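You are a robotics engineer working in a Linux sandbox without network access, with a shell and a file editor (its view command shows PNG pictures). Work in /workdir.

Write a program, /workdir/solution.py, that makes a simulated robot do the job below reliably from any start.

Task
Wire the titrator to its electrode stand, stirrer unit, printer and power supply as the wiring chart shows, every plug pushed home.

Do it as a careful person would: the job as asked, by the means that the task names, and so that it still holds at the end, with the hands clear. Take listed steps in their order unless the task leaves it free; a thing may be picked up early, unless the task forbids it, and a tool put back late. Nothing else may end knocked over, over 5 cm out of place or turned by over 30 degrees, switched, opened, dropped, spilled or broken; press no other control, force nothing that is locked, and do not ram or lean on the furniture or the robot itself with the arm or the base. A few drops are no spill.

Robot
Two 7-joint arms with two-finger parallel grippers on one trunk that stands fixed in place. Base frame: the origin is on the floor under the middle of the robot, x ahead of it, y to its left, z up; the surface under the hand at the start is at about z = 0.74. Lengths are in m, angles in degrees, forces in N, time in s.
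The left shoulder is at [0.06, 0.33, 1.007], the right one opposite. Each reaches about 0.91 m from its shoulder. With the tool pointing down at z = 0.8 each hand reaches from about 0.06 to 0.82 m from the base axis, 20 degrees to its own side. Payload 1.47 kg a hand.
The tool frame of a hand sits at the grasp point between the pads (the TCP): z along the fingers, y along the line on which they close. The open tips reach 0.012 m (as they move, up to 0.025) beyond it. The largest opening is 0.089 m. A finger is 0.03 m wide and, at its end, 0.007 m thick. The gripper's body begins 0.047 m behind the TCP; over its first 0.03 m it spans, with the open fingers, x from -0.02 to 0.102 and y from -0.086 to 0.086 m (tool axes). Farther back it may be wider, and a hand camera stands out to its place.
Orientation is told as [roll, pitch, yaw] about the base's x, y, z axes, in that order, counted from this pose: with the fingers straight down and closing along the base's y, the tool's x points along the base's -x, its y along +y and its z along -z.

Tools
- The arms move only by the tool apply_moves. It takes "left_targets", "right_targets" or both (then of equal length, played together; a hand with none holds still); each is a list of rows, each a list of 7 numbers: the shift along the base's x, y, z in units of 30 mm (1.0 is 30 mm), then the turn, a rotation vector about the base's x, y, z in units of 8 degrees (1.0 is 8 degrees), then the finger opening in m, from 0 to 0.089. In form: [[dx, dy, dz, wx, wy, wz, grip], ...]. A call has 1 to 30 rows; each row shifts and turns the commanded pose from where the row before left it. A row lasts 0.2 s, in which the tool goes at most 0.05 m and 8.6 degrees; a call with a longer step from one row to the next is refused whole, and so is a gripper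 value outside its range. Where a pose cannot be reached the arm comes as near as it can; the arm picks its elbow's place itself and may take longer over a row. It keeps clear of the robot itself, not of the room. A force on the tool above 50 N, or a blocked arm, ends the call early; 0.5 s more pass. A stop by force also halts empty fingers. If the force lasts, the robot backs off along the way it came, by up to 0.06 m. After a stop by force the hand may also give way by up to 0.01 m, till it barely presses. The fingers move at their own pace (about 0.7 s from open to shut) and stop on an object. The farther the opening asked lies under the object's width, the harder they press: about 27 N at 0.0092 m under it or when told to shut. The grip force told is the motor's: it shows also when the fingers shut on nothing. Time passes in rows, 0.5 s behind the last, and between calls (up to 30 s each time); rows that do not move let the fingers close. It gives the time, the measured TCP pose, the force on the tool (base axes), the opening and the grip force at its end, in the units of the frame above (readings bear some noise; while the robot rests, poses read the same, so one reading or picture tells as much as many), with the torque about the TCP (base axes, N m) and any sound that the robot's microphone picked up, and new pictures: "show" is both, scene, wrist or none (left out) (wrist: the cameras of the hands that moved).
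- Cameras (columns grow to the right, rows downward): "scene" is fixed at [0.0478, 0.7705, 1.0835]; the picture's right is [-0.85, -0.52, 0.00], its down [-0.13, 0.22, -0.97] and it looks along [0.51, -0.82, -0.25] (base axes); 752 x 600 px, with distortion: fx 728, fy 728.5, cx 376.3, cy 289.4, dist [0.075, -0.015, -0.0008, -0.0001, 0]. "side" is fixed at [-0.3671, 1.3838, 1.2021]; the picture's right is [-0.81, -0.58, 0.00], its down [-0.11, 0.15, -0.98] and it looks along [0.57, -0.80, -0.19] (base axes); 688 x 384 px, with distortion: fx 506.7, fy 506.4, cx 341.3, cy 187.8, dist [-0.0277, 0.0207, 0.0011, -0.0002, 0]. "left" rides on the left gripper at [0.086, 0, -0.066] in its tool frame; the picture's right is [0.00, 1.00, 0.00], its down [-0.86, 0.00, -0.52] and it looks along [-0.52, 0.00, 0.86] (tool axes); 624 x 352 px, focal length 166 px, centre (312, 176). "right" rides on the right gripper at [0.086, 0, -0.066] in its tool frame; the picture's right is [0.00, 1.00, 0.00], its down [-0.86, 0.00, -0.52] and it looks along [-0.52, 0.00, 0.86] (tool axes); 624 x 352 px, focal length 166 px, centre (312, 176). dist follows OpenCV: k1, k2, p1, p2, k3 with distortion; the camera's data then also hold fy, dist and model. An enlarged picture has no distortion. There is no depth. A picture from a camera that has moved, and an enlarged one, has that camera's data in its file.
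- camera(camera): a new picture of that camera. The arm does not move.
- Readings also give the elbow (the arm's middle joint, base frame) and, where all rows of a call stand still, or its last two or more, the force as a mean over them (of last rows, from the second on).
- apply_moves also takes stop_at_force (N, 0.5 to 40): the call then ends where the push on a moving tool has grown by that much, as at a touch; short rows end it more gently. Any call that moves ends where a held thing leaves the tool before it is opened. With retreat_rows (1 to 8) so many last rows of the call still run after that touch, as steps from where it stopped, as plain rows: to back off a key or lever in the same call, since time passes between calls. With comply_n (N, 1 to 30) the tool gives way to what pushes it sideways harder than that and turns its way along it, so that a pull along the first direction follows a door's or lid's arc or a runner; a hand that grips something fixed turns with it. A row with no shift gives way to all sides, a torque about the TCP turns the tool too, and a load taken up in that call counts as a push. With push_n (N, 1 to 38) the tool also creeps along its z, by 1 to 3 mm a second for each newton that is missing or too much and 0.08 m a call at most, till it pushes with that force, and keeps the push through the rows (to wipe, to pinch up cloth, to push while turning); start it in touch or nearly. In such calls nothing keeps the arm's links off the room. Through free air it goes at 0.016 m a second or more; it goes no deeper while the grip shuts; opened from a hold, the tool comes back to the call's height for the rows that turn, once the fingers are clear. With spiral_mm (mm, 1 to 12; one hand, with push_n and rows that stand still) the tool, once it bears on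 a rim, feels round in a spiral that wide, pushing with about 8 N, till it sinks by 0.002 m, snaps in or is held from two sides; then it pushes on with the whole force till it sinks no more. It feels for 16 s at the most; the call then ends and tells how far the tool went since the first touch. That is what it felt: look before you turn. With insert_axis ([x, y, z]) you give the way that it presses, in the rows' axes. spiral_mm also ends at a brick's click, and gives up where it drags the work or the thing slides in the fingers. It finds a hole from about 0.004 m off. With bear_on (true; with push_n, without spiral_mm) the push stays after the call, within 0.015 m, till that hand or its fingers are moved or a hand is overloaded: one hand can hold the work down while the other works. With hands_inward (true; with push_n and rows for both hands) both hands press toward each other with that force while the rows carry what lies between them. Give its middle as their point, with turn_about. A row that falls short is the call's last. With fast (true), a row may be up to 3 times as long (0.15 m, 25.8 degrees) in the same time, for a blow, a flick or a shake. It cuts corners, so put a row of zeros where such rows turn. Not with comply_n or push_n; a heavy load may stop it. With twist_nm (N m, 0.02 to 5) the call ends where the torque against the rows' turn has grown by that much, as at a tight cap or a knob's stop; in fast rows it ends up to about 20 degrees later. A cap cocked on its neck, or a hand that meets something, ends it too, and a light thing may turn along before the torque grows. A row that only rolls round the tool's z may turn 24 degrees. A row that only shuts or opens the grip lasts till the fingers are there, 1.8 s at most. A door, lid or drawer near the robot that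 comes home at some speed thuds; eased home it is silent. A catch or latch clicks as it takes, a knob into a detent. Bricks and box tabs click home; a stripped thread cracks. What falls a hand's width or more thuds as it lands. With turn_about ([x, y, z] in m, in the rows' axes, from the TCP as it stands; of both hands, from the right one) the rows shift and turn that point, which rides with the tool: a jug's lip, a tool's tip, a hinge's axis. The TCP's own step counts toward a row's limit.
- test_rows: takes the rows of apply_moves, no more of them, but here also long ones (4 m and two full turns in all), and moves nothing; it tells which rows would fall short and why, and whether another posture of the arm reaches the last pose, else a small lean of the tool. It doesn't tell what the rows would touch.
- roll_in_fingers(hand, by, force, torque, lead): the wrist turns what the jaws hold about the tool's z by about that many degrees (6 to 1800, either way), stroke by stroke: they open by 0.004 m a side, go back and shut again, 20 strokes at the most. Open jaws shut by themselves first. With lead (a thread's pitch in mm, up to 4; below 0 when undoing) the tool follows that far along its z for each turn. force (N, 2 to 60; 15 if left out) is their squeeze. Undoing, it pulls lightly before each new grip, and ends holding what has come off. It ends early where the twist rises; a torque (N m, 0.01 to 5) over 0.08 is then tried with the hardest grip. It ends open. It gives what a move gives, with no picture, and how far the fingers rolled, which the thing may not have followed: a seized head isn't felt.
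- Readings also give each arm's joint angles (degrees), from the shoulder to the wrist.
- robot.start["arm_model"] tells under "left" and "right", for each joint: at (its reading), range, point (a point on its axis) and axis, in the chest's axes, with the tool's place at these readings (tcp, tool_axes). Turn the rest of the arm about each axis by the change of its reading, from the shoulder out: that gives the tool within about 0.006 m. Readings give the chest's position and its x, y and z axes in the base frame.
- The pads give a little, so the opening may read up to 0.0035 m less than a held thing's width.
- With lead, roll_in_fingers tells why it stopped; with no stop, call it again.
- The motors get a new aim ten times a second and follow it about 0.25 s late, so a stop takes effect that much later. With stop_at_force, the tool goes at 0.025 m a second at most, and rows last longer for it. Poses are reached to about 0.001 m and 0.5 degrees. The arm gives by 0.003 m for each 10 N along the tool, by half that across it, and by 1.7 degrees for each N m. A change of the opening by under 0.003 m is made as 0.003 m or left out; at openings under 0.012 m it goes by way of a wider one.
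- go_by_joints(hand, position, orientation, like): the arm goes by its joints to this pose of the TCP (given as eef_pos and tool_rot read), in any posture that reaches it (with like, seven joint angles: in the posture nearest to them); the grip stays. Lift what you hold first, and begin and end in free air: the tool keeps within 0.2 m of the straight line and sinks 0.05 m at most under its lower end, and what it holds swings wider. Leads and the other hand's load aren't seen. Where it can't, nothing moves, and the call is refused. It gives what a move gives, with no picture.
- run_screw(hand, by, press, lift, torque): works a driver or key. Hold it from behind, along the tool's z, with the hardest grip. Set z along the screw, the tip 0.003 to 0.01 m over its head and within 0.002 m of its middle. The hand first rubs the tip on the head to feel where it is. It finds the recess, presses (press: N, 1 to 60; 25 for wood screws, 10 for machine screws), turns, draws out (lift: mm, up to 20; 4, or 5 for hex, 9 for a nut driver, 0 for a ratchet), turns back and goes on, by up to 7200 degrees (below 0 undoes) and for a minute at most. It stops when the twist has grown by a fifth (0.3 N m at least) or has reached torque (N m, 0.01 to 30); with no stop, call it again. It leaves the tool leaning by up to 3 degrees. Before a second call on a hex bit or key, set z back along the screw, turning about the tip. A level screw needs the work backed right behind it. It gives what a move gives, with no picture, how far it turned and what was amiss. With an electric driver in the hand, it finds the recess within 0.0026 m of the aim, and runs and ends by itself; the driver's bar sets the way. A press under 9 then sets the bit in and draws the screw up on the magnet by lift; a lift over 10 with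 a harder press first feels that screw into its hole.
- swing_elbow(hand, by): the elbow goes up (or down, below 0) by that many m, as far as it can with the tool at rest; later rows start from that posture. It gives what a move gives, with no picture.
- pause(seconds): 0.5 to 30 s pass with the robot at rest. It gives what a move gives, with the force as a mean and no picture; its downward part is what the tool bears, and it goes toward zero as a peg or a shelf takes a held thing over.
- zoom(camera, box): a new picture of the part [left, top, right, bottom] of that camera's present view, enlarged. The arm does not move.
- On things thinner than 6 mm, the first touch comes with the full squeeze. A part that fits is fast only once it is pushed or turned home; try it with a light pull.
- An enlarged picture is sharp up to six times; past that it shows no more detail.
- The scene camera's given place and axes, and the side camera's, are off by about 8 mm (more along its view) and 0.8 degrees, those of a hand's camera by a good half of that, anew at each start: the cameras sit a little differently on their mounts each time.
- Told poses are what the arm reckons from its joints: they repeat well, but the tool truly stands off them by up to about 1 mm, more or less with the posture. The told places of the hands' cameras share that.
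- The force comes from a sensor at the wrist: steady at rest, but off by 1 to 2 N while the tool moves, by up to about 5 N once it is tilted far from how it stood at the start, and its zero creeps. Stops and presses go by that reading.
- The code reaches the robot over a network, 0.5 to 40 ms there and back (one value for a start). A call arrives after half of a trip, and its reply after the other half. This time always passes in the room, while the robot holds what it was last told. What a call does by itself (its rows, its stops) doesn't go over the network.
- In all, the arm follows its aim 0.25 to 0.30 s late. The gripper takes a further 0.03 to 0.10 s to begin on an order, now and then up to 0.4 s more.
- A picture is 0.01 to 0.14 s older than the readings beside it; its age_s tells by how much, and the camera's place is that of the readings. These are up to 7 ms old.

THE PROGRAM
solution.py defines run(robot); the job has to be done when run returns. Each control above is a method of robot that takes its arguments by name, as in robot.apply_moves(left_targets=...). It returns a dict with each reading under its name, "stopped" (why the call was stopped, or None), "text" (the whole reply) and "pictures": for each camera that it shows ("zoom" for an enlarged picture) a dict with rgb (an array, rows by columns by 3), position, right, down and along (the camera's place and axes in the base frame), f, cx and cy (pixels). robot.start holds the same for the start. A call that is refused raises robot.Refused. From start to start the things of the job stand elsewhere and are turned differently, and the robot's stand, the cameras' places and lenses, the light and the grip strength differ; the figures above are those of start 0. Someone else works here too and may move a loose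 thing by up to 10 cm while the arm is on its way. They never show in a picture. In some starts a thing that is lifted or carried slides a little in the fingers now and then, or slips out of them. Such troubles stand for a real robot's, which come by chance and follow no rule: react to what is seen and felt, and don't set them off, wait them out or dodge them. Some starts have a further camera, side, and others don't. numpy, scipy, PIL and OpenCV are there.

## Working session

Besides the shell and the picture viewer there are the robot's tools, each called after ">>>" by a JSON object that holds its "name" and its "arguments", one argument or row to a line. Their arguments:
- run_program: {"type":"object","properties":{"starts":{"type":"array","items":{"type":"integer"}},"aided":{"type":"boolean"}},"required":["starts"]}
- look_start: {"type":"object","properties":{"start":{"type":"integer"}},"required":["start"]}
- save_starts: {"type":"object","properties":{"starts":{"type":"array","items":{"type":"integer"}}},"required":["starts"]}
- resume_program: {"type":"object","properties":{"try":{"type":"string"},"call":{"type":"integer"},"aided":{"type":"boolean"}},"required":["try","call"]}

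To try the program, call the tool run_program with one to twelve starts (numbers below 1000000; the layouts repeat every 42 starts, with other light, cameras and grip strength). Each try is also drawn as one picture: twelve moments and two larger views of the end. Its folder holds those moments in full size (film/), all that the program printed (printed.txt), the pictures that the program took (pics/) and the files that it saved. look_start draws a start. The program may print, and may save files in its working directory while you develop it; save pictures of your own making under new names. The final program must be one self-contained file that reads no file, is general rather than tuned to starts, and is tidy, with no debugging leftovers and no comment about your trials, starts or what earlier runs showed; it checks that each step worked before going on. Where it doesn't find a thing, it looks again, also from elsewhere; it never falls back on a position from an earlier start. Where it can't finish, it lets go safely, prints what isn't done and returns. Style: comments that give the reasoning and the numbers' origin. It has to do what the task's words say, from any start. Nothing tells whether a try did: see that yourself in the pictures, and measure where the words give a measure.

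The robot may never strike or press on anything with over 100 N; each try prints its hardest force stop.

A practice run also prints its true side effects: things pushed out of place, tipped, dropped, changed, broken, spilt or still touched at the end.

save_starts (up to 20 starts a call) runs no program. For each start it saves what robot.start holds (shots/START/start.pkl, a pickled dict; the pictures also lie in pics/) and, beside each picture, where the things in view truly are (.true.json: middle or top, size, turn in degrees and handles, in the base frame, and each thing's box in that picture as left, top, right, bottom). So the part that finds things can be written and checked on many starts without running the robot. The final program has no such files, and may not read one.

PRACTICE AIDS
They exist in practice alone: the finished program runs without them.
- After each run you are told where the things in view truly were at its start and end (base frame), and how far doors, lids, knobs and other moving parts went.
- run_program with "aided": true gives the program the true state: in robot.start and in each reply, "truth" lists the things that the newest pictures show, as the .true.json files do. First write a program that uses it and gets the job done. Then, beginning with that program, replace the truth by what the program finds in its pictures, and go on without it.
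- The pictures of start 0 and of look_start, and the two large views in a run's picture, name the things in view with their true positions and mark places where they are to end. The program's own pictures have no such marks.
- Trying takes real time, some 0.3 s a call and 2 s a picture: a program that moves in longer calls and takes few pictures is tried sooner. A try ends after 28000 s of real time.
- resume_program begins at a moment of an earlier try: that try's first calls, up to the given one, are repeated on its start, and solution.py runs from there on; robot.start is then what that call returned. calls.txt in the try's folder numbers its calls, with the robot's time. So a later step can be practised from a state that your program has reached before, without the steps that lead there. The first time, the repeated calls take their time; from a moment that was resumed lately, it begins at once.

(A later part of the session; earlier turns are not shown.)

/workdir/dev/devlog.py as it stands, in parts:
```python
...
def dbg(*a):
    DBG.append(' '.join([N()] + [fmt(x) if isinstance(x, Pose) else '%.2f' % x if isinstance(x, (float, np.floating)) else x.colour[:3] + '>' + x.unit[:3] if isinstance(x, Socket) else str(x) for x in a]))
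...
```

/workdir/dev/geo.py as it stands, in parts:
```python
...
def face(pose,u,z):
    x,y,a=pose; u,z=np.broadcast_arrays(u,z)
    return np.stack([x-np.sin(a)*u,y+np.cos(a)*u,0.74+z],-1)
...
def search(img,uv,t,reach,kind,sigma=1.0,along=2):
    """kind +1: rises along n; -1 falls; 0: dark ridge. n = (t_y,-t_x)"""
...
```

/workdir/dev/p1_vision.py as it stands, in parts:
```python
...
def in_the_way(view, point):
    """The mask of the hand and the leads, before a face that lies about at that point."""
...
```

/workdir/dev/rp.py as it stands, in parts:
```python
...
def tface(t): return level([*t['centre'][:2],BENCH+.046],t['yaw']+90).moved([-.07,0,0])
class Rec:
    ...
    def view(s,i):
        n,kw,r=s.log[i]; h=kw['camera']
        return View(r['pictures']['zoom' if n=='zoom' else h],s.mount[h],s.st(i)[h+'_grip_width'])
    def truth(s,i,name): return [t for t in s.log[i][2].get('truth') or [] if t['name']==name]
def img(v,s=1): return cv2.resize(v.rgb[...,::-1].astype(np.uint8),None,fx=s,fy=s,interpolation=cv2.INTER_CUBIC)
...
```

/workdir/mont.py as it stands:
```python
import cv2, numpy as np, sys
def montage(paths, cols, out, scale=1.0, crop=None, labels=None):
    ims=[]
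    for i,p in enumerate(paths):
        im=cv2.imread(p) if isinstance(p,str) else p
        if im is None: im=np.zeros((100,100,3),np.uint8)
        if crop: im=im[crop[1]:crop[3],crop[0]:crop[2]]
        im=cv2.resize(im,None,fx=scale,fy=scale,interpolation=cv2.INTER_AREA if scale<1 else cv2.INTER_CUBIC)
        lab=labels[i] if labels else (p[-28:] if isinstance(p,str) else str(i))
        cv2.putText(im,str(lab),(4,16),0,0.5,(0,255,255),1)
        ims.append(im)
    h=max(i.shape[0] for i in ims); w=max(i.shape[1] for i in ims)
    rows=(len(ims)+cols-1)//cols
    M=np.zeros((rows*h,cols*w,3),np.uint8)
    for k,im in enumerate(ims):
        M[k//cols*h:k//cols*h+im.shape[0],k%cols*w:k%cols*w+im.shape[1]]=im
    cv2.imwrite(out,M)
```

>>> {"name": "run_program", "arguments": {
  "starts": [1,2,3,4,6,7,8,9,11,12,16,19],
  "aided": true
}}

```text
start 1: the program ran to its end; ended at 680 s after 378 calls; force stops 0; side effects: none; picture: runs/015_start1/film.png
truly, at the start (base frame, m): red lead middle [0.4, 0.107, 0.744]; red plug middle [0.512, 0.107, 0.746], turned -102.0 degrees; red plug middle [0.501, 0.057, 0.747], turned -106.0 degrees; yellow lead middle [0.416, 0.334, 0.742]; yellow plug middle [0.51, 0.395, 0.746], turned -72.0 degrees; yellow plug middle [0.527, 0.342, 0.746], turned -72.0 degrees; blue lead middle [0.437, -0.113, 0.743]; blue plug middle [0.546, -0.14, 0.746], turned -125.0 degrees; blue plug middle [0.514, -0.186, 0.746], turned -125.0 degrees; black lead middle [0.388, -0.01, 0.742]; black plug middle [0.496, -0.029, 0.746], turned -114.0 degrees; black plug middle [0.473, -0.08, 0.746], turned -114.0 degrees
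truly, at the end (base frame, m): red lead middle [0.478, 0.272, 0.756]; red plug middle [0.605, 0.38, 0.785], turned -90.0 degrees; red plug middle [0.563, 0.141, 0.785], turned -91.0 degrees; yellow lead middle [0.468, 0.157, 0.758]; yellow plug middle [0.597, 0.236, 0.785], turned -85.0 degrees; yellow plug middle [0.562, 0.065, 0.785], turned -91.0 degrees; blue lead middle [0.468, -0.104, 0.757]; blue plug middle [0.559, -0.012, 0.785], turned -91.0 degrees; blue plug middle [0.586, -0.16, 0.784], turned -93.0 degrees; black lead middle [0.458, -0.158, 0.758]; black plug middle [0.559, -0.049, 0.785], turned -90.0 degrees; black plug middle [0.568, -0.282, 0.785], turned -107.0 degrees; electrode stand middle [0.688, 0.38, 0.85], turned -90.0 degrees; stirrer unit middle [0.68, 0.243, 0.779], turned -85.0 degrees; titrator middle [0.645, 0.045, 0.821], turned -91.0 degrees

start 2: the program ran to its end; ended at 670 s after 378 calls; force stops 0; side effects: none; picture: runs/015_start2/film.png
truly, at the start (base frame, m): red lead middle [0.31, -0.002, 0.742]; red plug middle [0.42, 0.021, 0.746], turned -93.0 degrees; red plug middle [0.417, -0.035, 0.746], turned -93.0 degrees; yellow lead middle [0.351, 0.205, 0.742]; yellow plug middle [0.455, 0.247, 0.746], turned -83.0 degrees; yellow plug middle [0.462, 0.191, 0.746], turned -83.0 degrees; blue lead middle [0.318, -0.395, 0.742]; blue plug middle [0.425, -0.371, 0.746], turned -92.0 degrees; blue plug middle [0.423, -0.427, 0.746], turned -92.0 degrees; black lead middle [0.294, -0.219, 0.742]; black plug middle [0.383, -0.153, 0.746], turned -68.0 degrees; black plug middle [0.404, -0.205, 0.746], turned -68.0 degrees; printer middle [0.573, -0.248, 0.787], turned -93.0 degrees; power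 supply middle [0.547, -0.39, 0.779], turned -98.0 degrees; titrator middle [0.564, -0.043, 0.821], turned -85.0 degrees; stirrer unit middle [0.58, 0.156, 0.779], turned -91.0 degrees
truly, at the end (base frame, m): red lead middle [0.374, 0.165, 0.756]; red plug middle [0.487, 0.273, 0.785], turned -87.0 degrees; red plug middle [0.473, 0.045, 0.785], turned -86.0 degrees; yellow lead middle [0.377, 0.067, 0.758]; yellow plug middle [0.496, 0.158, 0.785], turned -92.0 degrees; yellow plug middle [0.479, -0.031, 0.785], turned -85.0 degrees; blue lead middle [0.377, -0.171, 0.757]; blue plug middle [0.483, -0.106, 0.785], turned -85.0 degrees; blue plug middle [0.488, -0.245, 0.785], turned -93.0 degrees; black lead middle [0.37, -0.256, 0.757]; black plug middle [0.486, -0.145, 0.785], turned -85.0 degrees; black plug middle [0.462, -0.377, 0.785], turned -99.0 degrees; power supply middle [0.548, -0.39, 0.779], turned -98.0 degrees; electrode stand middle [0.57, 0.276, 0.85], turned -88.0 degrees

start 3: the program ran to its end; ended at 749 s after 407 calls; force stops 0; side effects: none; picture: runs/015_start3/film.png
truly, at the start (base frame, m): red lead middle [0.35, 0.043, 0.743]; red plug middle [0.435, 0.116, 0.746], turned -63.0 degrees; red plug middle [0.461, 0.066, 0.746], turned -63.0 degrees; yellow lead middle [0.387, 0.504, 0.742]; yellow plug middle [0.499, 0.497, 0.746], turned -108.0 degrees; yellow plug middle [0.481, 0.444, 0.746], turned -108.0 degrees; blue lead middle [0.34, -0.135, 0.743]; blue plug middle [0.446, -0.166, 0.747], turned -121.0 degrees; blue plug middle [0.417, -0.213, 0.746], turned -121.0 degrees; black lead middle [0.352, -0.084, 0.744]; black plug middle [0.429, -0.005, 0.747], turned -61.0 degrees; black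 plug middle [0.459, -0.054, 0.746], turned -60.0 degrees; printer middle [0.606, -0.098, 0.787], turned -96.0 degrees; titrator middle [0.634, 0.103, 0.821], turned -92.0 degrees; power supply middle [0.624, -0.232, 0.779], turned -90.0 degrees; stirrer unit middle [0.625, 0.307, 0.779], turned -82.0 degrees
truly, at the end (base frame, m): red lead middle [0.445, 0.324, 0.757]; red plug middle [0.555, 0.432, 0.785], turned -90.0 degrees; red plug middle [0.555, 0.202, 0.785], turned -92.0 degrees; yellow lead middle [0.443, 0.222, 0.758]; yellow plug middle [0.543, 0.295, 0.785], turned -82.0 degrees; yellow plug middle [0.551, 0.126, 0.785], turned -94.0 degrees; blue lead middle [0.432, -0.033, 0.758]; blue plug middle [0.547, 0.05, 0.785], turned -92.0 degrees; blue plug middle [0.523, -0.089, 0.784], turned -96.0 degrees; black lead middle [0.438, -0.085, 0.758]; black plug middle [0.544, 0.012, 0.784], turned -93.0 degrees; black plug middle [0.538, -0.231, 0.785], turned -92.0 degrees; electrode stand middle [0.639, 0.433, 0.85], turned -90.0 degrees

start 4: the program ran to its end; ended at 2235 s after 1254 calls; force stops 0; side effects: none; picture: runs/015_start4/film.png
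truly, at the start (base frame, m): red lead middle [0.385, 0.182, 0.742]; red plug middle [0.479, 0.244, 0.746], turned -71.0 degrees; red plug middle [0.497, 0.191, 0.746], turned -71.0 degrees; yellow lead middle [0.294, 0.411, 0.74]; yellow plug middle [0.403, 0.433, 0.746], turned -93.0 degrees; yellow plug middle [0.4, 0.377, 0.746], turned -93.0 degrees; blue lead middle [0.387, -0.238, 0.742]; blue plug middle [0.495, -0.223, 0.746], turned -97.0 degrees; blue plug middle [0.489, -0.278, 0.746], turned -97.0 degrees; black lead middle [0.358, 0.003, 0.742]; black plug middle [0.442, 0.074, 0.746], turned -65.0 degrees; black plug middle [0.466, 0.023, 0.746], turned -65.0 degrees; electrode stand middle [0.605, 0.439, 0.85], turned -89.0 degrees; stirrer unit middle [0.61, 0.306, 0.779], turned -86.0 degrees; printer middle [0.598, -0.103, 0.787], turned -88.0 degrees; power supply middle [0.61, -0.226, 0.779], turned -94.0 degrees
truly, at the end (base frame, m): red lead middle [0.395, 0.346, 0.75]; red plug middle [0.522, 0.437, 0.785], turned -88.0 degrees; red plug middle [0.476, 0.187, 0.747], turned -135.0 degrees; yellow lead middle [0.432, 0.205, 0.757]; yellow plug middle [0.526, 0.3, 0.785], turned -86.0 degrees; yellow plug middle [0.555, 0.119, 0.785], turned -91.0 degrees; blue lead middle [0.43, -0.043, 0.759]; blue plug middle [0.553, 0.043, 0.785], turned -90.0 degrees; blue plug middle [0.513, -0.106, 0.785], turned -88.0 degrees; black lead middle [0.432, -0.088, 0.76]; black plug middle [0.553, 0.005, 0.785], turned -89.0 degrees; black plug middle [0.524, -0.22, 0.785], turned -97.0 degrees; electrode stand middle [0.605, 0.439, 0.85], turned -89.0 degrees
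Not done: the red lead is not plugged into the titrator.

start 6: the program ran to its end; ended at 992 s after 553 calls; force stops 0; side effects: none; picture: runs/015_start6/film.png
truly, at the start (base frame, m): red lead middle [0.313, -0.125, 0.744]; red plug middle [0.405, -0.067, 0.746], turned -64.0 degrees; red plug middle [0.429, -0.118, 0.746], turned -64.0 degrees; yellow lead middle [0.253, 0.222, 0.741]; yellow plug middle [0.363, 0.203, 0.746], turned -115.0 degrees; yellow plug middle [0.339, 0.152, 0.746], turned -115.0 degrees; blue lead middle [0.282, -0.335, 0.744]; blue plug middle [0.387, -0.354, 0.747], turned -117.0 degrees; blue plug middle [0.368, -0.408, 0.746], turned -111.0 degrees; black lead middle [0.289, -0.255, 0.742]; black plug middle [0.383, -0.197, 0.746], turned -73.0 degrees; black plug middle [0.399, -0.251, 0.746], turned -73.0 degrees; stirrer unit middle [0.564, 0.1, 0.779], turned -87.0 degrees; power supply middle [0.552, -0.44, 0.779], turned -92.0 degrees; electrode stand middle [0.556, 0.238, 0.85], turned -84.0 degrees; printer middle [0.588, -0.305, 0.787], turned -90.0 degrees
truly, at the end (base frame, m): red lead middle [0.38, 0.117, 0.759]; red plug middle [0.474, 0.228, 0.785], turned -83.0 degrees; red plug middle [0.502, -0.008, 0.785], turned -89.0 degrees; yellow lead middle [0.382, 0.003, 0.756]; yellow plug middle [0.481, 0.095, 0.785], turned -87.0 degrees; yellow plug middle [0.502, -0.084, 0.785], turned -90.0 degrees; blue lead middle [0.394, -0.228, 0.757]; blue plug middle [0.501, -0.16, 0.785], turned -89.0 degrees; blue plug middle [0.502, -0.305, 0.785], turned -90.0 degrees; black lead middle [0.381, -0.307, 0.758]; black plug middle [0.502, -0.198, 0.785], turned -89.0 degrees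; black plug middle [0.467, -0.437, 0.785], turned -92.0 degrees; power supply middle [0.552, -0.44, 0.779], turned -92.0 degrees; printer middle [0.589, -0.305, 0.787], turned -90.0 degrees

start 7: the program ran to its end; ended at 1808 s after 1036 calls; force stops 0; side effects: none; picture: runs/015_start7/film.png
truly, at the start (base frame, m): red lead middle [0.334, -0.03, 0.742]; red plug middle [0.441, 0.001, 0.746], turned -88.0 degrees; red plug middle [0.443, -0.055, 0.746], turned -88.0 degrees; yellow lead middle [0.36, 0.198, 0.742]; yellow plug middle [0.446, 0.27, 0.746], turned -65.0 degrees; yellow plug middle [0.47, 0.22, 0.746], turned -65.0 degrees; blue lead middle [0.278, -0.349, 0.738]; blue plug middle [0.373, -0.294, 0.746], turned -75.0 degrees; blue plug middle [0.388, -0.348, 0.746], turned -75.0 degrees; black lead middle [0.388, -0.199, 0.742]; black plug middle [0.515, -0.214, 0.746], turned -108.0 degrees; black plug middle [0.498, -0.267, 0.746], turned -108.0 degrees; stirrer unit middle [0.625, 0.151, 0.779], turned -91.0 degrees; electrode stand middle [0.602, 0.28, 0.85], turned -94.0 degrees; titrator middle [0.614, -0.051, 0.821], turned -95.0 degrees; printer middle [0.638, -0.255, 0.787], turned -90.0 degrees
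truly, at the end (base frame, m): red lead middle [0.427, 0.122, 0.763]; red plug middle [0.456, 0.157, 0.747], turned -112.0 degrees; red plug middle [0.548, 0.059, 0.785], turned -94.0 degrees; yellow lead middle [0.428, 0.08, 0.769]; yellow plug middle [0.541, 0.151, 0.785], turned -90.0 degrees; yellow plug middle [0.543, -0.017, 0.784], turned -94.0 degrees; blue lead middle [0.436, -0.172, 0.759]; blue plug middle [0.536, -0.093, 0.785], turned -93.0 degrees; blue plug middle [0.552, -0.255, 0.784], turned -90.0 degrees; black lead middle [0.412, -0.241, 0.758]; black plug middle [0.533, -0.131, 0.784], turned -93.0 degrees; black plug middle [0.524, -0.37, 0.785], turned -99.0 degrees; power supply middle [0.608, -0.384, 0.779], turned -99.0 degrees

start 8: the program ran to its end; ended at 671 s after 374 calls; force stops 0; side effects: none; picture: runs/015_start8/film.png
truly, at the start (base frame, m): red lead middle [0.342, -0.033, 0.742]; red plug middle [0.448, 0.01, 0.746], turned -84.0 degrees; red plug middle [0.454, -0.046, 0.746], turned -84.0 degrees; yellow lead middle [0.341, 0.217, 0.742]; yellow plug middle [0.448, 0.25, 0.746], turned -87.0 degrees; yellow plug middle [0.451, 0.194, 0.746], turned -87.0 degrees; blue lead middle [0.268, -0.275, 0.742]; blue plug middle [0.377, -0.288, 0.746], turned -111.0 degrees; blue plug middle [0.356, -0.34, 0.746], turned -111.0 degrees; black lead middle [0.317, -0.108, 0.744]; black plug middle [0.429, -0.117, 0.747], turned -106.0 degrees; black plug middle [0.409, -0.168, 0.746], turned -111.0 degrees; stirrer unit middle [0.588, 0.155, 0.779], turned -90.0 degrees; titrator middle [0.576, -0.048, 0.821], turned -92.0 degrees; electrode stand middle [0.583, 0.279, 0.85], turned -94.0 degrees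; printer middle [0.588, -0.255, 0.787], turned -90.0 degrees
truly, at the end (base frame, m): red lead middle [0.392, 0.179, 0.756]; red plug middle [0.5, 0.285, 0.785], turned -94.0 degrees; red plug middle [0.497, 0.05, 0.785], turned -93.0 degrees; yellow lead middle [0.388, 0.071, 0.757]; yellow plug middle [0.505, 0.155, 0.785], turned -90.0 degrees; yellow plug middle [0.493, -0.026, 0.785], turned -92.0 degrees; blue lead middle [0.388, -0.169, 0.756]; blue plug middle [0.488, -0.102, 0.785], turned -92.0 degrees; blue plug middle [0.503, -0.255, 0.784], turned -90.0 degrees; black lead middle [0.39, -0.256, 0.758]; black plug middle [0.487, -0.14, 0.785], turned -92.0 degrees; black plug middle [0.503, -0.38, 0.785], turned -90.0 degrees; power supply middle [0.588, -0.38, 0.779], turned -90.0 degrees; electrode stand middle [0.583, 0.279, 0.85], turned -94.0 degrees

start 9: the program ran to its end; ended at 755 s after 425 calls; force stops 0; side effects: none; picture: runs/015_start9/film.png
truly, at the start (base frame, m): red lead middle [0.34, 0.138, 0.743]; red plug middle [0.436, 0.194, 0.747], turned -76.0 degrees; red plug middle [0.454, 0.141, 0.746], turned -75.0 degrees; yellow lead middle [0.366, 0.276, 0.742]; yellow plug middle [0.444, 0.355, 0.746], turned -59.0 degrees; yellow plug middle [0.474, 0.308, 0.746], turned -62.0 degrees; blue lead middle [0.373, -0.127, 0.742]; blue plug middle [0.476, -0.163, 0.746], turned -123.0 degrees; blue plug middle [0.446, -0.209, 0.746], turned -123.0 degrees; black lead middle [0.368, -0.082, 0.744]; black plug middle [0.471, -0.032, 0.746], turned -81.0 degrees; black plug middle [0.474, -0.087, 0.747], turned -84.0 degrees; printer middle [0.638, -0.105, 0.787], turned -90.0 degrees; titrator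 middle [0.613, 0.099, 0.821], turned -95.0 degrees; power supply middle [0.638, -0.23, 0.779], turned -90.0 degrees
truly, at the end (base frame, m): red lead middle [0.434, 0.325, 0.756]; red plug middle [0.547, 0.431, 0.785], turned -91.0 degrees; red plug middle [0.538, 0.201, 0.785], turned -95.0 degrees; yellow lead middle [0.434, 0.222, 0.758]; yellow plug middle [0.554, 0.305, 0.785], turned -90.0 degrees; yellow plug middle [0.531, 0.126, 0.785], turned -95.0 degrees; blue lead middle [0.43, -0.031, 0.757]; blue plug middle [0.523, 0.05, 0.785], turned -95.0 degrees; blue plug middle [0.552, -0.104, 0.784], turned -90.0 degrees; black lead middle [0.433, -0.12, 0.756]; black plug middle [0.519, 0.012, 0.785], turned -95.0 degrees; black plug middle [0.553, -0.23, 0.785], turned -90.0 degrees; electrode stand middle [0.63, 0.429, 0.85], turned -91.0 degrees

start 11: the program ran to its end; ended at 742 s after 437 calls; force stops 0; side effects: none; picture: runs/015_start11/film.png
truly, at the start (base frame, m): red lead middle [0.395, -0.05, 0.743]; red plug middle [0.484, 0.017, 0.746], turned -67.0 degrees; red plug middle [0.506, -0.035, 0.746], turned -67.0 degrees; yellow lead middle [0.434, 0.162, 0.742]; yellow plug middle [0.527, 0.225, 0.746], turned -70.0 degrees; yellow plug middle [0.545, 0.173, 0.746], turned -70.0 degrees; blue lead middle [0.386, -0.362, 0.742]; blue plug middle [0.452, -0.275, 0.746], turned -52.0 degrees; blue plug middle [0.487, -0.319, 0.746], turned -52.0 degrees; black lead middle [0.361, -0.115, 0.742]; black plug middle [0.468, -0.091, 0.747], turned -94.0 degrees; black plug middle [0.467, -0.143, 0.746], turned -90.0 degrees; stirrer unit middle [0.674, 0.159, 0.779], turned -90.0 degrees; electrode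 stand middle [0.661, 0.294, 0.85], turned -80.0 degrees; titrator middle [0.67, -0.055, 0.821], turned -92.0 degrees
truly, at the end (base frame, m): red lead middle [0.482, 0.136, 0.756]; red plug middle [0.579, 0.278, 0.785], turned -79.0 degrees; red plug middle [0.59, 0.042, 0.785], turned -92.0 degrees; yellow lead middle [0.488, 0.058, 0.755]; yellow plug middle [0.604, 0.159, 0.784], turned -90.0 degrees; yellow plug middle [0.587, -0.034, 0.784], turned -90.0 degrees; blue lead middle [0.478, -0.186, 0.756]; blue plug middle [0.583, -0.11, 0.785], turned -91.0 degrees; blue plug middle [0.584, -0.254, 0.784], turned -89.0 degrees; black lead middle [0.475, -0.258, 0.758]; black plug middle [0.582, -0.148, 0.785], turned -92.0 degrees; black plug middle [0.589, -0.372, 0.785], turned -97.0 degrees

start 12: the program ran to its end; ended at 1466 s after 852 calls; force stops 1, the hardest at 52 N; side effects: none; picture: runs/015_start12/film.png
truly, at the start (base frame, m): red lead middle [0.453, 0.07, 0.743]; red plug middle [0.554, 0.119, 0.746], turned -80.0 degrees; red plug middle [0.564, 0.065, 0.746], turned -81.0 degrees; yellow lead middle [0.462, 0.357, 0.742]; yellow plug middle [0.571, 0.335, 0.746], turned -116.0 degrees; yellow plug middle [0.547, 0.285, 0.746], turned -116.0 degrees; blue lead middle [0.444, -0.374, 0.742]; blue plug middle [0.54, -0.32, 0.746], turned -75.0 degrees; blue plug middle [0.554, -0.374, 0.746], turned -75.0 degrees; black lead middle [0.444, -0.008, 0.743]; black plug middle [0.558, -0.001, 0.747], turned -100.0 degrees; black plug middle [0.54, -0.056, 0.746], turned -101.0 degrees; stirrer unit middle [0.728, 0.194, 0.779], turned -87.0 degrees; electrode stand middle [0.707, 0.324, 0.85], turned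 -89.0 degrees; titrator middle [0.726, -0.01, 0.821], turned -94.0 degrees; printer middle [0.737, -0.215, 0.787], turned -92.0 degrees
truly, at the end (base frame, m): red lead middle [0.532, 0.184, 0.756]; red plug middle [0.624, 0.323, 0.785], turned -89.0 degrees; red plug middle [0.65, 0.091, 0.785], turned -94.0 degrees; yellow lead middle [0.533, 0.105, 0.758]; yellow plug middle [0.644, 0.19, 0.785], turned -87.0 degrees; yellow plug middle [0.644, 0.015, 0.785], turned -94.0 degrees; blue lead middle [0.546, -0.134, 0.76]; blue plug middle [0.637, -0.061, 0.785], turned -93.0 degrees; blue plug middle [0.652, -0.213, 0.785], turned -92.0 degrees; black lead middle [0.555, -0.151, 0.752]; black plug middle [0.503, -0.04, 0.751], turned -48.0 degrees; black plug middle [0.643, -0.321, 0.785], turned -117.0 degrees
Not done: the black lead is not plugged into the titrator.

start 16: the program ran to its end; ended at 1346 s after 730 calls; force stops 2, the hardest at 62 N; side effects: none; picture: runs/015_start16/film.png
truly, at the start (base frame, m): red lead middle [0.308, 0.088, 0.743]; red plug middle [0.411, 0.127, 0.746], turned -86.0 degrees; red plug middle [0.421, 0.081, 0.747], turned -82.0 degrees; yellow lead middle [0.295, 0.32, 0.742]; yellow plug middle [0.393, 0.373, 0.746], turned -76.0 degrees; yellow plug middle [0.406, 0.319, 0.746], turned -76.0 degrees; blue lead middle [0.327, -0.155, 0.742]; blue plug middle [0.428, -0.111, 0.746], turned -81.0 degrees; blue plug middle [0.437, -0.166, 0.746], turned -81.0 degrees; black lead middle [0.316, -0.007, 0.745]; black plug middle [0.421, 0.027, 0.746], turned -84.0 degrees; black plug middle [0.425, -0.026, 0.746], turned -87.0 degrees; electrode stand middle [0.56, 0.43, 0.85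], turned -92.0 degrees; printer middle [0.586, -0.092, 0.787], turned -89.0 degrees; titrator middle [0.583, 0.103, 0.821], turned -88.0 degrees; stirrer unit middle [0.588, 0.305, 0.779], turned -90.0 degrees
truly, at the end (base frame, m): red lead middle [0.341, 0.312, 0.752]; red plug middle [0.477, 0.434, 0.785], turned -92.0 degrees; red plug middle [0.421, 0.163, 0.75], turned 43.0 degrees; yellow lead middle [0.386, 0.188, 0.758]; yellow plug middle [0.504, 0.304, 0.785], turned -87.0 degrees; yellow plug middle [0.495, 0.108, 0.785], turned -85.0 degrees; blue lead middle [0.388, -0.039, 0.764]; blue plug middle [0.498, 0.033, 0.786], turned -87.0 degrees; blue plug middle [0.501, -0.095, 0.785], turned -88.0 degrees; black lead middle [0.354, -0.081, 0.751]; black plug middle [0.326, 0.008, 0.749], turned -62.0 degrees; black plug middle [0.474, -0.231, 0.785], turned -88.0 degrees; electrode stand middle [0.561, 0.43, 0.85], turned -92.0 degrees; stirrer unit middle [0.588, 0.305, 0.779], turned -90.0 degrees
Not done: the red lead is not plugged into the titrator.
Not done: the black lead is not plugged into the titrator.

start 19: the program ran to its end; ended at 630 s after 357 calls; force stops 0; side effects: none; picture: runs/015_start19/film.png
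truly, at the start (base frame, m): red lead middle [0.367, 0.133, 0.742]; red plug middle [0.474, 0.167, 0.746], turned -87.0 degrees; red plug middle [0.478, 0.111, 0.746], turned -87.0 degrees; yellow lead middle [0.292, 0.409, 0.74]; yellow plug middle [0.397, 0.444, 0.746], turned -86.0 degrees; yellow plug middle [0.401, 0.388, 0.746], turned -86.0 degrees; blue lead middle [0.408, -0.224, 0.742]; blue plug middle [0.493, -0.155, 0.746], turned -65.0 degrees; blue plug middle [0.517, -0.205, 0.746], turned -65.0 degrees; black lead middle [0.363, -0.057, 0.742]; black plug middle [0.465, -0.015, 0.746], turned -82.0 degrees; black plug middle [0.472, -0.07, 0.746], turned -82.0 degrees; printer middle [0.612, -0.095, 0.787], turned -85.0 degrees; stirrer unit middle [0.638, 0.305, 0.779], turned -90.0 degrees; titrator middle [0.614, 0.104, 0.821], turned -89.0 degrees; electrode stand middle [0.605, 0.441, 0.85], turned -84.0 degrees
truly, at the end (base frame, m): red lead middle [0.417, 0.31, 0.759]; red plug middle [0.522, 0.432, 0.785], turned -84.0 degrees; red plug middle [0.529, 0.198, 0.785], turned -89.0 degrees; yellow lead middle [0.432, 0.216, 0.758]; yellow plug middle [0.554, 0.305, 0.785], turned -90.0 degrees; yellow plug middle [0.53, 0.122, 0.785], turned -89.0 degrees; blue lead middle [0.422, -0.025, 0.756]; blue plug middle [0.53, 0.046, 0.785], turned -89.0 degrees; blue plug middle [0.529, -0.103, 0.785], turned -85.0 degrees; black lead middle [0.435, -0.118, 0.759]; black plug middle [0.531, 0.007, 0.785], turned -88.0 degrees; black plug middle [0.547, -0.233, 0.785], turned -92.0 degrees; electrode stand middle [0.605, 0.441, 0.85], turned -84.0 degrees
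```

```bash
cd /workdir; python3 dev/ev.py 015 | cut -c1-330 | awk '/TROUBLE/{printf "%s;", $0; next}{print "\n"$0}' | sed 's/  */ /g; s/TROUBLE //g; s/the //g' | grep -v '^$'
```

```text
015_start1 connects 10 calls 379 real 1190 home 3 1 0 2 2 1 3 2 | 
 entries 201:-12,0,30(0/14) 238:36,0,23(3/180)
 [154] there is no room beside black plug; [287] there is no room beside black plug;
015_start2 connects 10 calls 379 real 1179 home 2 2 0 2 1 0 1 2 | 
 [120] there is no room beside red plug; [321] there is no room beside blue plug;
015_start3 connects 11 calls 408 real 1411 home 0 2 2 1 3 2 1 2 | 
 entries 31:12,0,30(5/87) 144:-36,0,30(0/336) 163:12,0,30(1/58) 205:-36,0,30(9/337) 225:36,0,30(0/327) 248:36,0,30(0/234) 359:36,0,30(0/184)
 [153] fingers missed red plug; [215] plug or its cord caught on something; [238] red plug has to be taken anew;
015_start4 connects 30 calls 1255 real 4179 home 3 1 2 3 2 1 -29 2 | Not done: red lead is not plugged into titrator.
 entries 152:36,0,30(0/278) 265:-12,0,30(0/47) 417:0,0,23(20/33)
 [119] there is no room beside blue plug; [142] there is no room beside blue plug; [317] there is no room beside red plug; [362] red plug does not go home; [407] red plug does not go home; [488] red plug does not go home; [533] red plug does not go home; [578] red plug does not go home; [623] red plug does not go home; [668] red plug does not go home; [713] red plug does not go home; [758] red plug does not go home; [803] red plug does not go home; [848] red plug does not go home; [893] red plug does not go home; [938] red plug does not go home; [983] red plug does not go home; [1028] red plug does not go home; [1073] red plug does not go home; [1118] red plug does not go home; [1163] red plug does not go home; [1208] red plug does not go home; [1253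] red plug does not go home;
015_start6 connects 13 calls 554 real 1891 home 1 1 2 2 3 2 2 1 | 
 entries 36:12,0,30(1/67) 107:24,0,30(0/173) 367:-12,0,30(0/20)
 [215] red plug does not go home; [260] red plug does not go home; [283] there is no room beside red plug; [439] red plug does not go home; [484] red plug does not go home;
015_start7 connects 23 calls 1037 real 3511 home -26 2 1 2 2 2 2 2 | 
 entries 671:36,0,23(26/100) 708:12,0,30(6/259) 743:0,32,30(0/332) 774:-12,0,30(0/68) 797:-48,0,30(0/346) 886:12,0,30(0/51) 908:24,0,30(1/105) 937:24,0,30(0/79)
 [80] pushed False 39.28 slid 57.58
 [101] pushed False 38.82 slid 19.76
 [126] pushed False 38.80 slid 18.49
 [133] red plug does not go home;
 [180] pushed False 38.70 slid 13.99
 [188] plug or its cord caught on something;
 [240] pushed False 38.44 slid 39.59
 [267] pushed False 38.90 slid 26.08
 [291] pushed False 38.11 slid 21.82
 [298] yellow plug does not go home;
 [345] pushed False 40.60 slid 23.64
 [371] pushed False 40.40 slid 20.96
 [396] pushed False 38.10 slid 21.16
 [403] red plug does not go home; [425] red plug is not squarely in fingers;
 [463] pushed False 38.71 slid 4.80
 [485] pushed False 39.85 slid 8.70
 [510] pushed False 41.48 slid 13.24
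 [518] plug or its cord caught on something; [542] red plug is tilted in fingers; [554] yellow plug is not where it was seen; [764] plug or its cord caught on something; [787] red plug is not squarely in fingers; [847] red plug is not squarely in fingers; [876] plug or its cord caught on something; [898] red plug is not squarely in fingers; [927] plug or its cord caught on something; [956] plug or its cord caught on something; [968] yellow plug is not where it was seen; [980] red plug is not where it was seen;
015_start8 connects 10 calls 375 real 1246 home 1 2 2 3 1 2 3 3 | 
 entries 271:0,32,30(0/124) 290:0,32,30(0/221)
 [152] there is no room beside red plug; [280] fingers missed blue plug;
015_start9 connects 10 calls 426 real 1461 home 2 2 1 1 2 2 1 2 | 
 entries 31:24,0,30(0/103)
 [176] red plug does not go home; [221] red plug does not go home;
015_start11 connects 12 calls 438 real 1343 home 2 2 1 1 2 2 1 2 | 
 entries 237:0,32,30(0/78)
 [179] black plug is not where it was seen; [191] black plug is not where it was seen; [317] black plug is not where it was seen; [383] black plug lies badly;
015_start12 connects 23 calls 853 real 2517 home 2 2 2 -2 2 1 1 2 | Not done: black lead is not plugged into titrator.
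 entries 139:-12,0,23(0/75) 214:-12,0,30(0/11) 251:0,32,30(0/177) 304:36,0,23(169/489) 323:0,-32,23(62/394) 358:36,0,30(172/589) 403:-24,0,30(8/202) 467:-12,0,30(0/31) 484:-24,0,30(0/30) 517:24,0,30(0/120) 553:0,32,30(0/223) 577:-12,0,23(22/90) 643:-48,0,30(16/235)
 [294] red plug lies badly; [311] fingers met something beside red plug; [332] fingers missed red plug; [348] red plug lies badly; [368] plug or its cord caught on something; [391] there is no room beside red plug; [474] fingers met something beside blue plug; [491] fingers met something beside blue plug; [507] blue plug lies badly; [567] blue plug has to be taken anew; [633] black plug is not squarely in fingers; [652] fingers missed black plug; [664] black plug is not where it was seen; [751] black plug is not where it was seen;
015_start16 connects 30 calls 731 real 2236 home 1 0 1 2 2 2 3 | Not done: red lead is not plugged into titrator. / Not done: black lead is not plugged into titrator.
 entries 140:24,0,30(0/297) 176:0,-32,30(5/182) 235:24,0,23(195/462) 385:0,32,30(0/404) 402:-36,0,23(61/486) 421:0,32,30(0/163) 438:-24,0,30(0/95)
 [225] there is no room beside red plug; [242] fingers met something beside red plug; [265] there is no room beside red plug; [277] black plug is not where it was seen; [336] there is no room beside red plug; [359] there is no room beside red plug; [375] black plug lies badly; [392] fingers met something beside black plug; [411] fingers missed red plug; [428] fingers met something beside black plug;
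 [476] pushed False 41.22 slid 31.16
 [484] plug or its cord caught on something; [500] black plug lies badly; [512] black plug is not where it was seen; [524] black plug is not where it was seen; [549] there is no room beside red plug; [573] red plug is not squarely in fingers; [585] black plug is not where it was seen; [607] red plug is not squarely in fingers; [629] red plug is not squarely in fingers; [651] red plug is not squarely in fingers; [673] red plug is not squarely in fingers; [685] black plug is not where it was seen; [707] red plug is not squarely in fingers; [729] red plug is not squarely in fingers;
015_start19 connects 9 calls 358 real 1150 home 2 2 2 2 3 1 2 2 | 
 entries 67:12,0,30(1/201) 311:-24,0,30(0/237)
 [266] there is no room beside blue plug;
```

```bash
cd /workdir && awk -F'[][]' '$2>=318 && $2<=410' runs/015_start4/dbg.txt | grep -v plugs | cut -c1-150; rm -f v/m1.png; python3 dev/rp.py 015_start4 "range(325,352)" 1
```

```text
[321] plan 0.00 red>tit blu>pri
[321] CONNECT red>tit [456.6 233.3 746.5|0.0 0.0 -40.0] failures 1 wound 0
[324] left wound False [30. -46. -40. 125. -28. 93. -137.] 
[327] above 0.93 [0.4 -0.8 0.0|0.0 0.0 -1.1] 1.00
[327] entry [0. 0. 30.] 0 direct 0 solid 0
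[330] hover [-1.2 -3.1 0.0|0.0 0.0 0.1] 1.00
[332] down [-1.0 -0.2 -0.3|0.1 -0.1 0.1] False
[333] width 16.00 [10.0 0.0 -20.3|0.0 0.0 0.0]
[336] hold 16.00 [9.2 0.1 -20.4|-0.2 0.2 -0.1] 1.00
[338] face titrator 0.65 fit [-1.6 4.4 3.6|-0.3 -0.0 -0.9] 0.97
[341] hold 16.00 [9.0 0.1 -20.2|-0.2 0.4 -0.0] 0.85
[341] lineup face [0.0 0.0 0.0|0.2 -0.0 -0.0] 0.00
[345] face titrator 0.69 fit [0.1 0.6 -0.1|-0.0 -0.0 0.1] 0.99
[348] hold 16.00 [9.0 0.1 -20.2|-0.3 0.5 0.1] 0.94
[348] lineup face [0.0 0.0 0.0|0.2 -0.0 -0.0] 0.00
[352] face titrator 0.71 fit [0.3 -0.1 -0.1|0.0 0.0 -0.0] 0.99
[355] hold 16.00 [8.9 0.1 -20.1|-0.3 0.7 0.1] 0.98
[355] lineup face [0.0 0.0 0.0|0.2 -0.0 -0.0] 0.00
[357] lay down [458.6 155.1 766.5|0.3 -0.7 -0.1]
[362] TROUBLE the red plug does not go home
[366] plan 0.00 red>tit blu>pri
[366] CONNECT red>tit [481.4 180.3 746.5|0.0 0.0 -50.0] failures 2 wound 0
[369] left wound False [30. -46. -40. 125. -28. 93. -137.] 
[372] above 0.89 [1.2 -0.7 0.0|0.0 0.0 -2.9] 1.00
[372] entry [0. 0. 30.] 0 direct 0 solid 0
[375] hover [-0.4 -3.8 0.0|0.0 0.0 0.1] 0.99
[377] down [0.1 -0.1 -0.6|-0.2 -0.2 -0.1] False
[378] width 16.00 [8.9 0.0 -19.9|0.0 0.0 0.0]
[381] hold 16.00 [7.8 0.1 -20.1|-0.0 0.6 0.1] 1.00
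[383] face titrator 0.70 fit [0.1 0.2 -0.4|0.0 0.0 -0.1] 0.97
[386] hold 16.00 [7.7 0.1 -20.0|0.1 0.6 0.0] 0.88
[386] lineup face [0.0 0.0 0.0|0.2 -0.0 -0.0] 0.00
[390] face titrator 0.69 fit [-0.4 -0.1 0.0|0.1 0.0 0.0] 0.95
[393] hold 16.00 [7.7 0.0 -19.9|0.1 0.9 0.0] 0.83
[393] lineup face [0.0 0.0 0.0|0.1 -0.0 -0.0] 0.00
[397] face titrator 0.71 fit [-0.2 0.0 0.2|-0.0 0.0 0.1] 0.99
[400] hold 16.00 [7.6 0.0 -19.8|0.1 1.0 0.1] 0.84
[400] lineup face [0.0 0.0 0.0|0.1 -0.0 -0.0] 0.00
[402] lay down [459.3 215.8 766.2|-0.1 -1.0 -0.1]
[407] TROUBLE the red plug does not go home
```

View /workdir/v/m1.png

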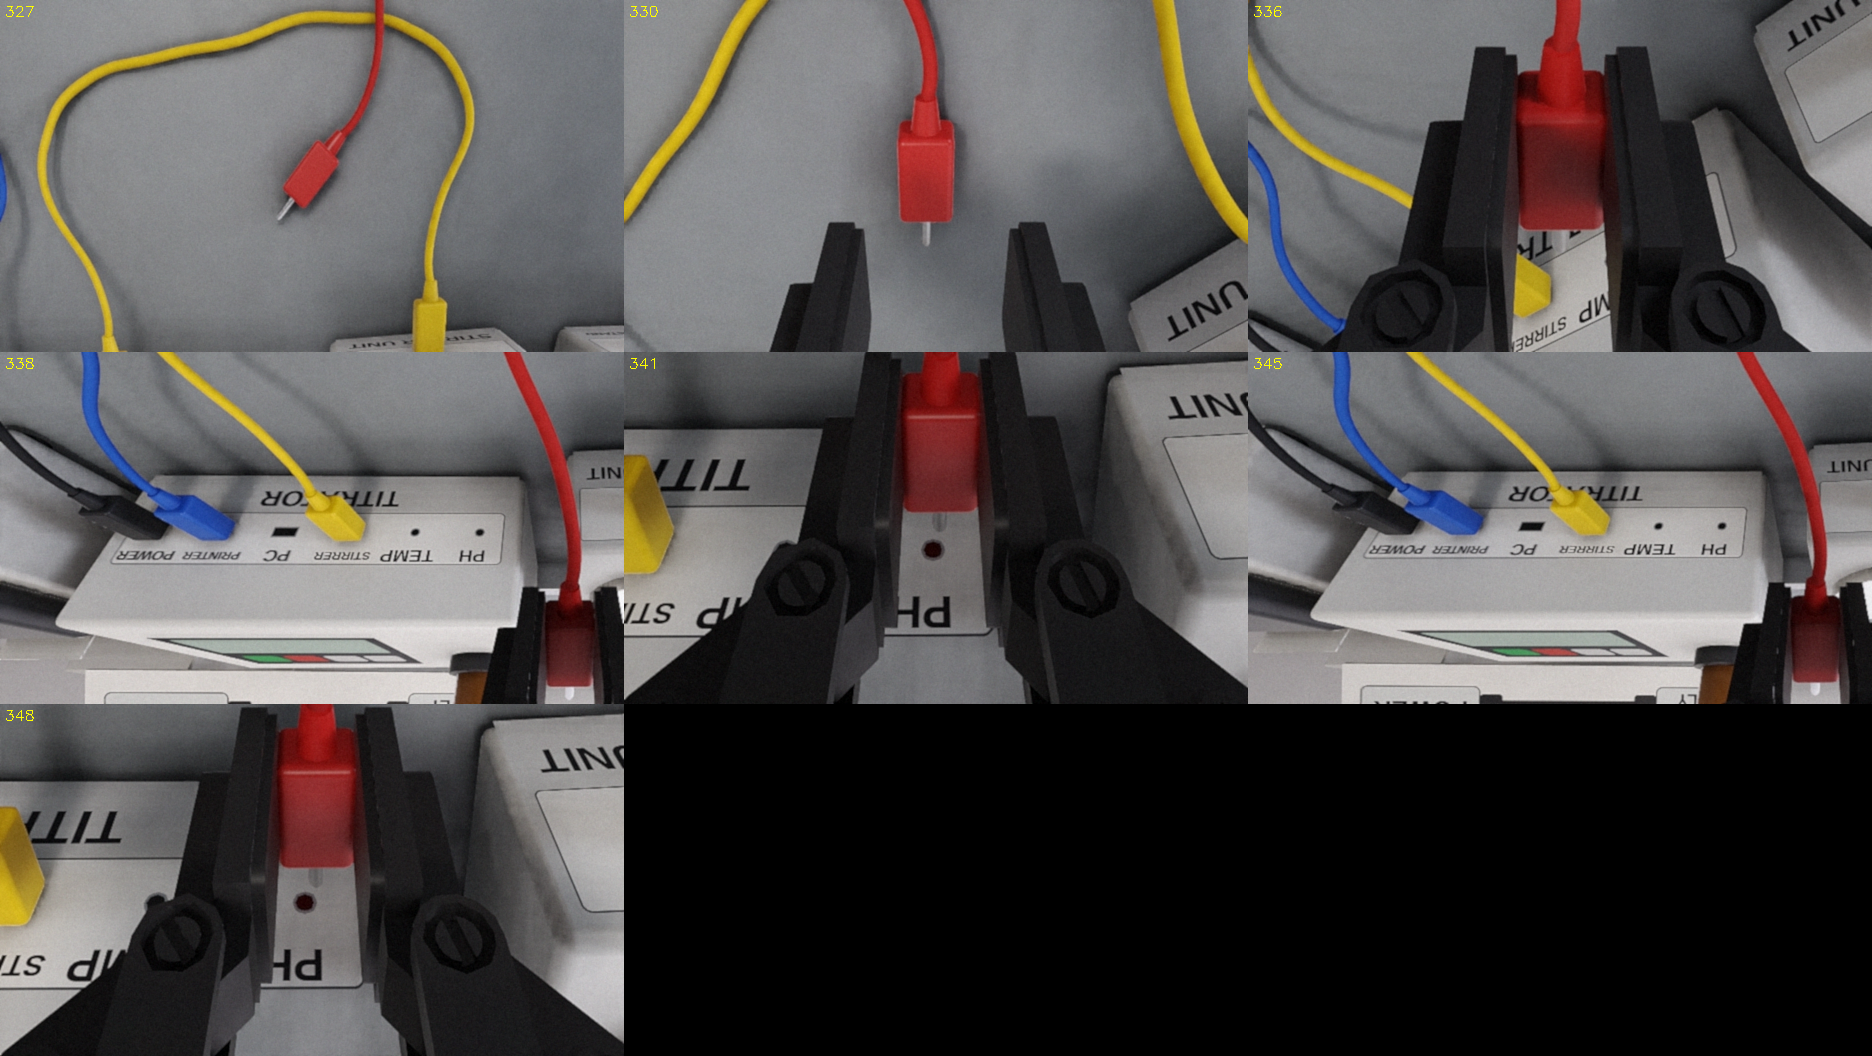

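```bash
cd /workdir && cat > dev/t22.py <<'E'
import sys; sys.path.insert(0,'dev')
from rp import *
ims=[]
for run,i in (('015_start4',341),('015_start4',348),('015_start6',None),('015_start9',None)):
    R=Rec(run)
    if i is None:
        import re
        i=int(re.search(r'\[(\d+)\] lineup face.* 0.00\n',open(R.run+'/dbg.txt').read()).group(1))
    v=R.view(i); f=tface(R.truth(i,'titrator')[0]) if R.truth(i,'titrator') else None
    p=v.hand([0.05,0,-0.02])
    m=in_the_way(v,p); im=img(v); im[m>0]=im[m>0]*0.5+np.array([0,100,0])
    ims.append(im)
montage(ims,2,'v/m1.png',1)
E
rm -f v/m1.png; python3 dev/t22.py; grep -h "lineup face" runs/015_*/dbg.txt | awk '{print $NF}' | sort | uniq -c | awk '{printf "%s:%s ",$2,$1}'
```

```text
0.00:80 0.50:1 0.64:1 0.65:3 0.67:3 0.68:1 0.69:1 0.70:1 0.73:2 0.74:4 0.75:2 0.78:1 0.79:1 0.80:1 0.81:3 0.84:2 0.85:1 0.86:1 0.88:1 0.90:1 0.92:3 0.93:3 0.94:3 0.95:2 0.96:7 1.00:59 
```

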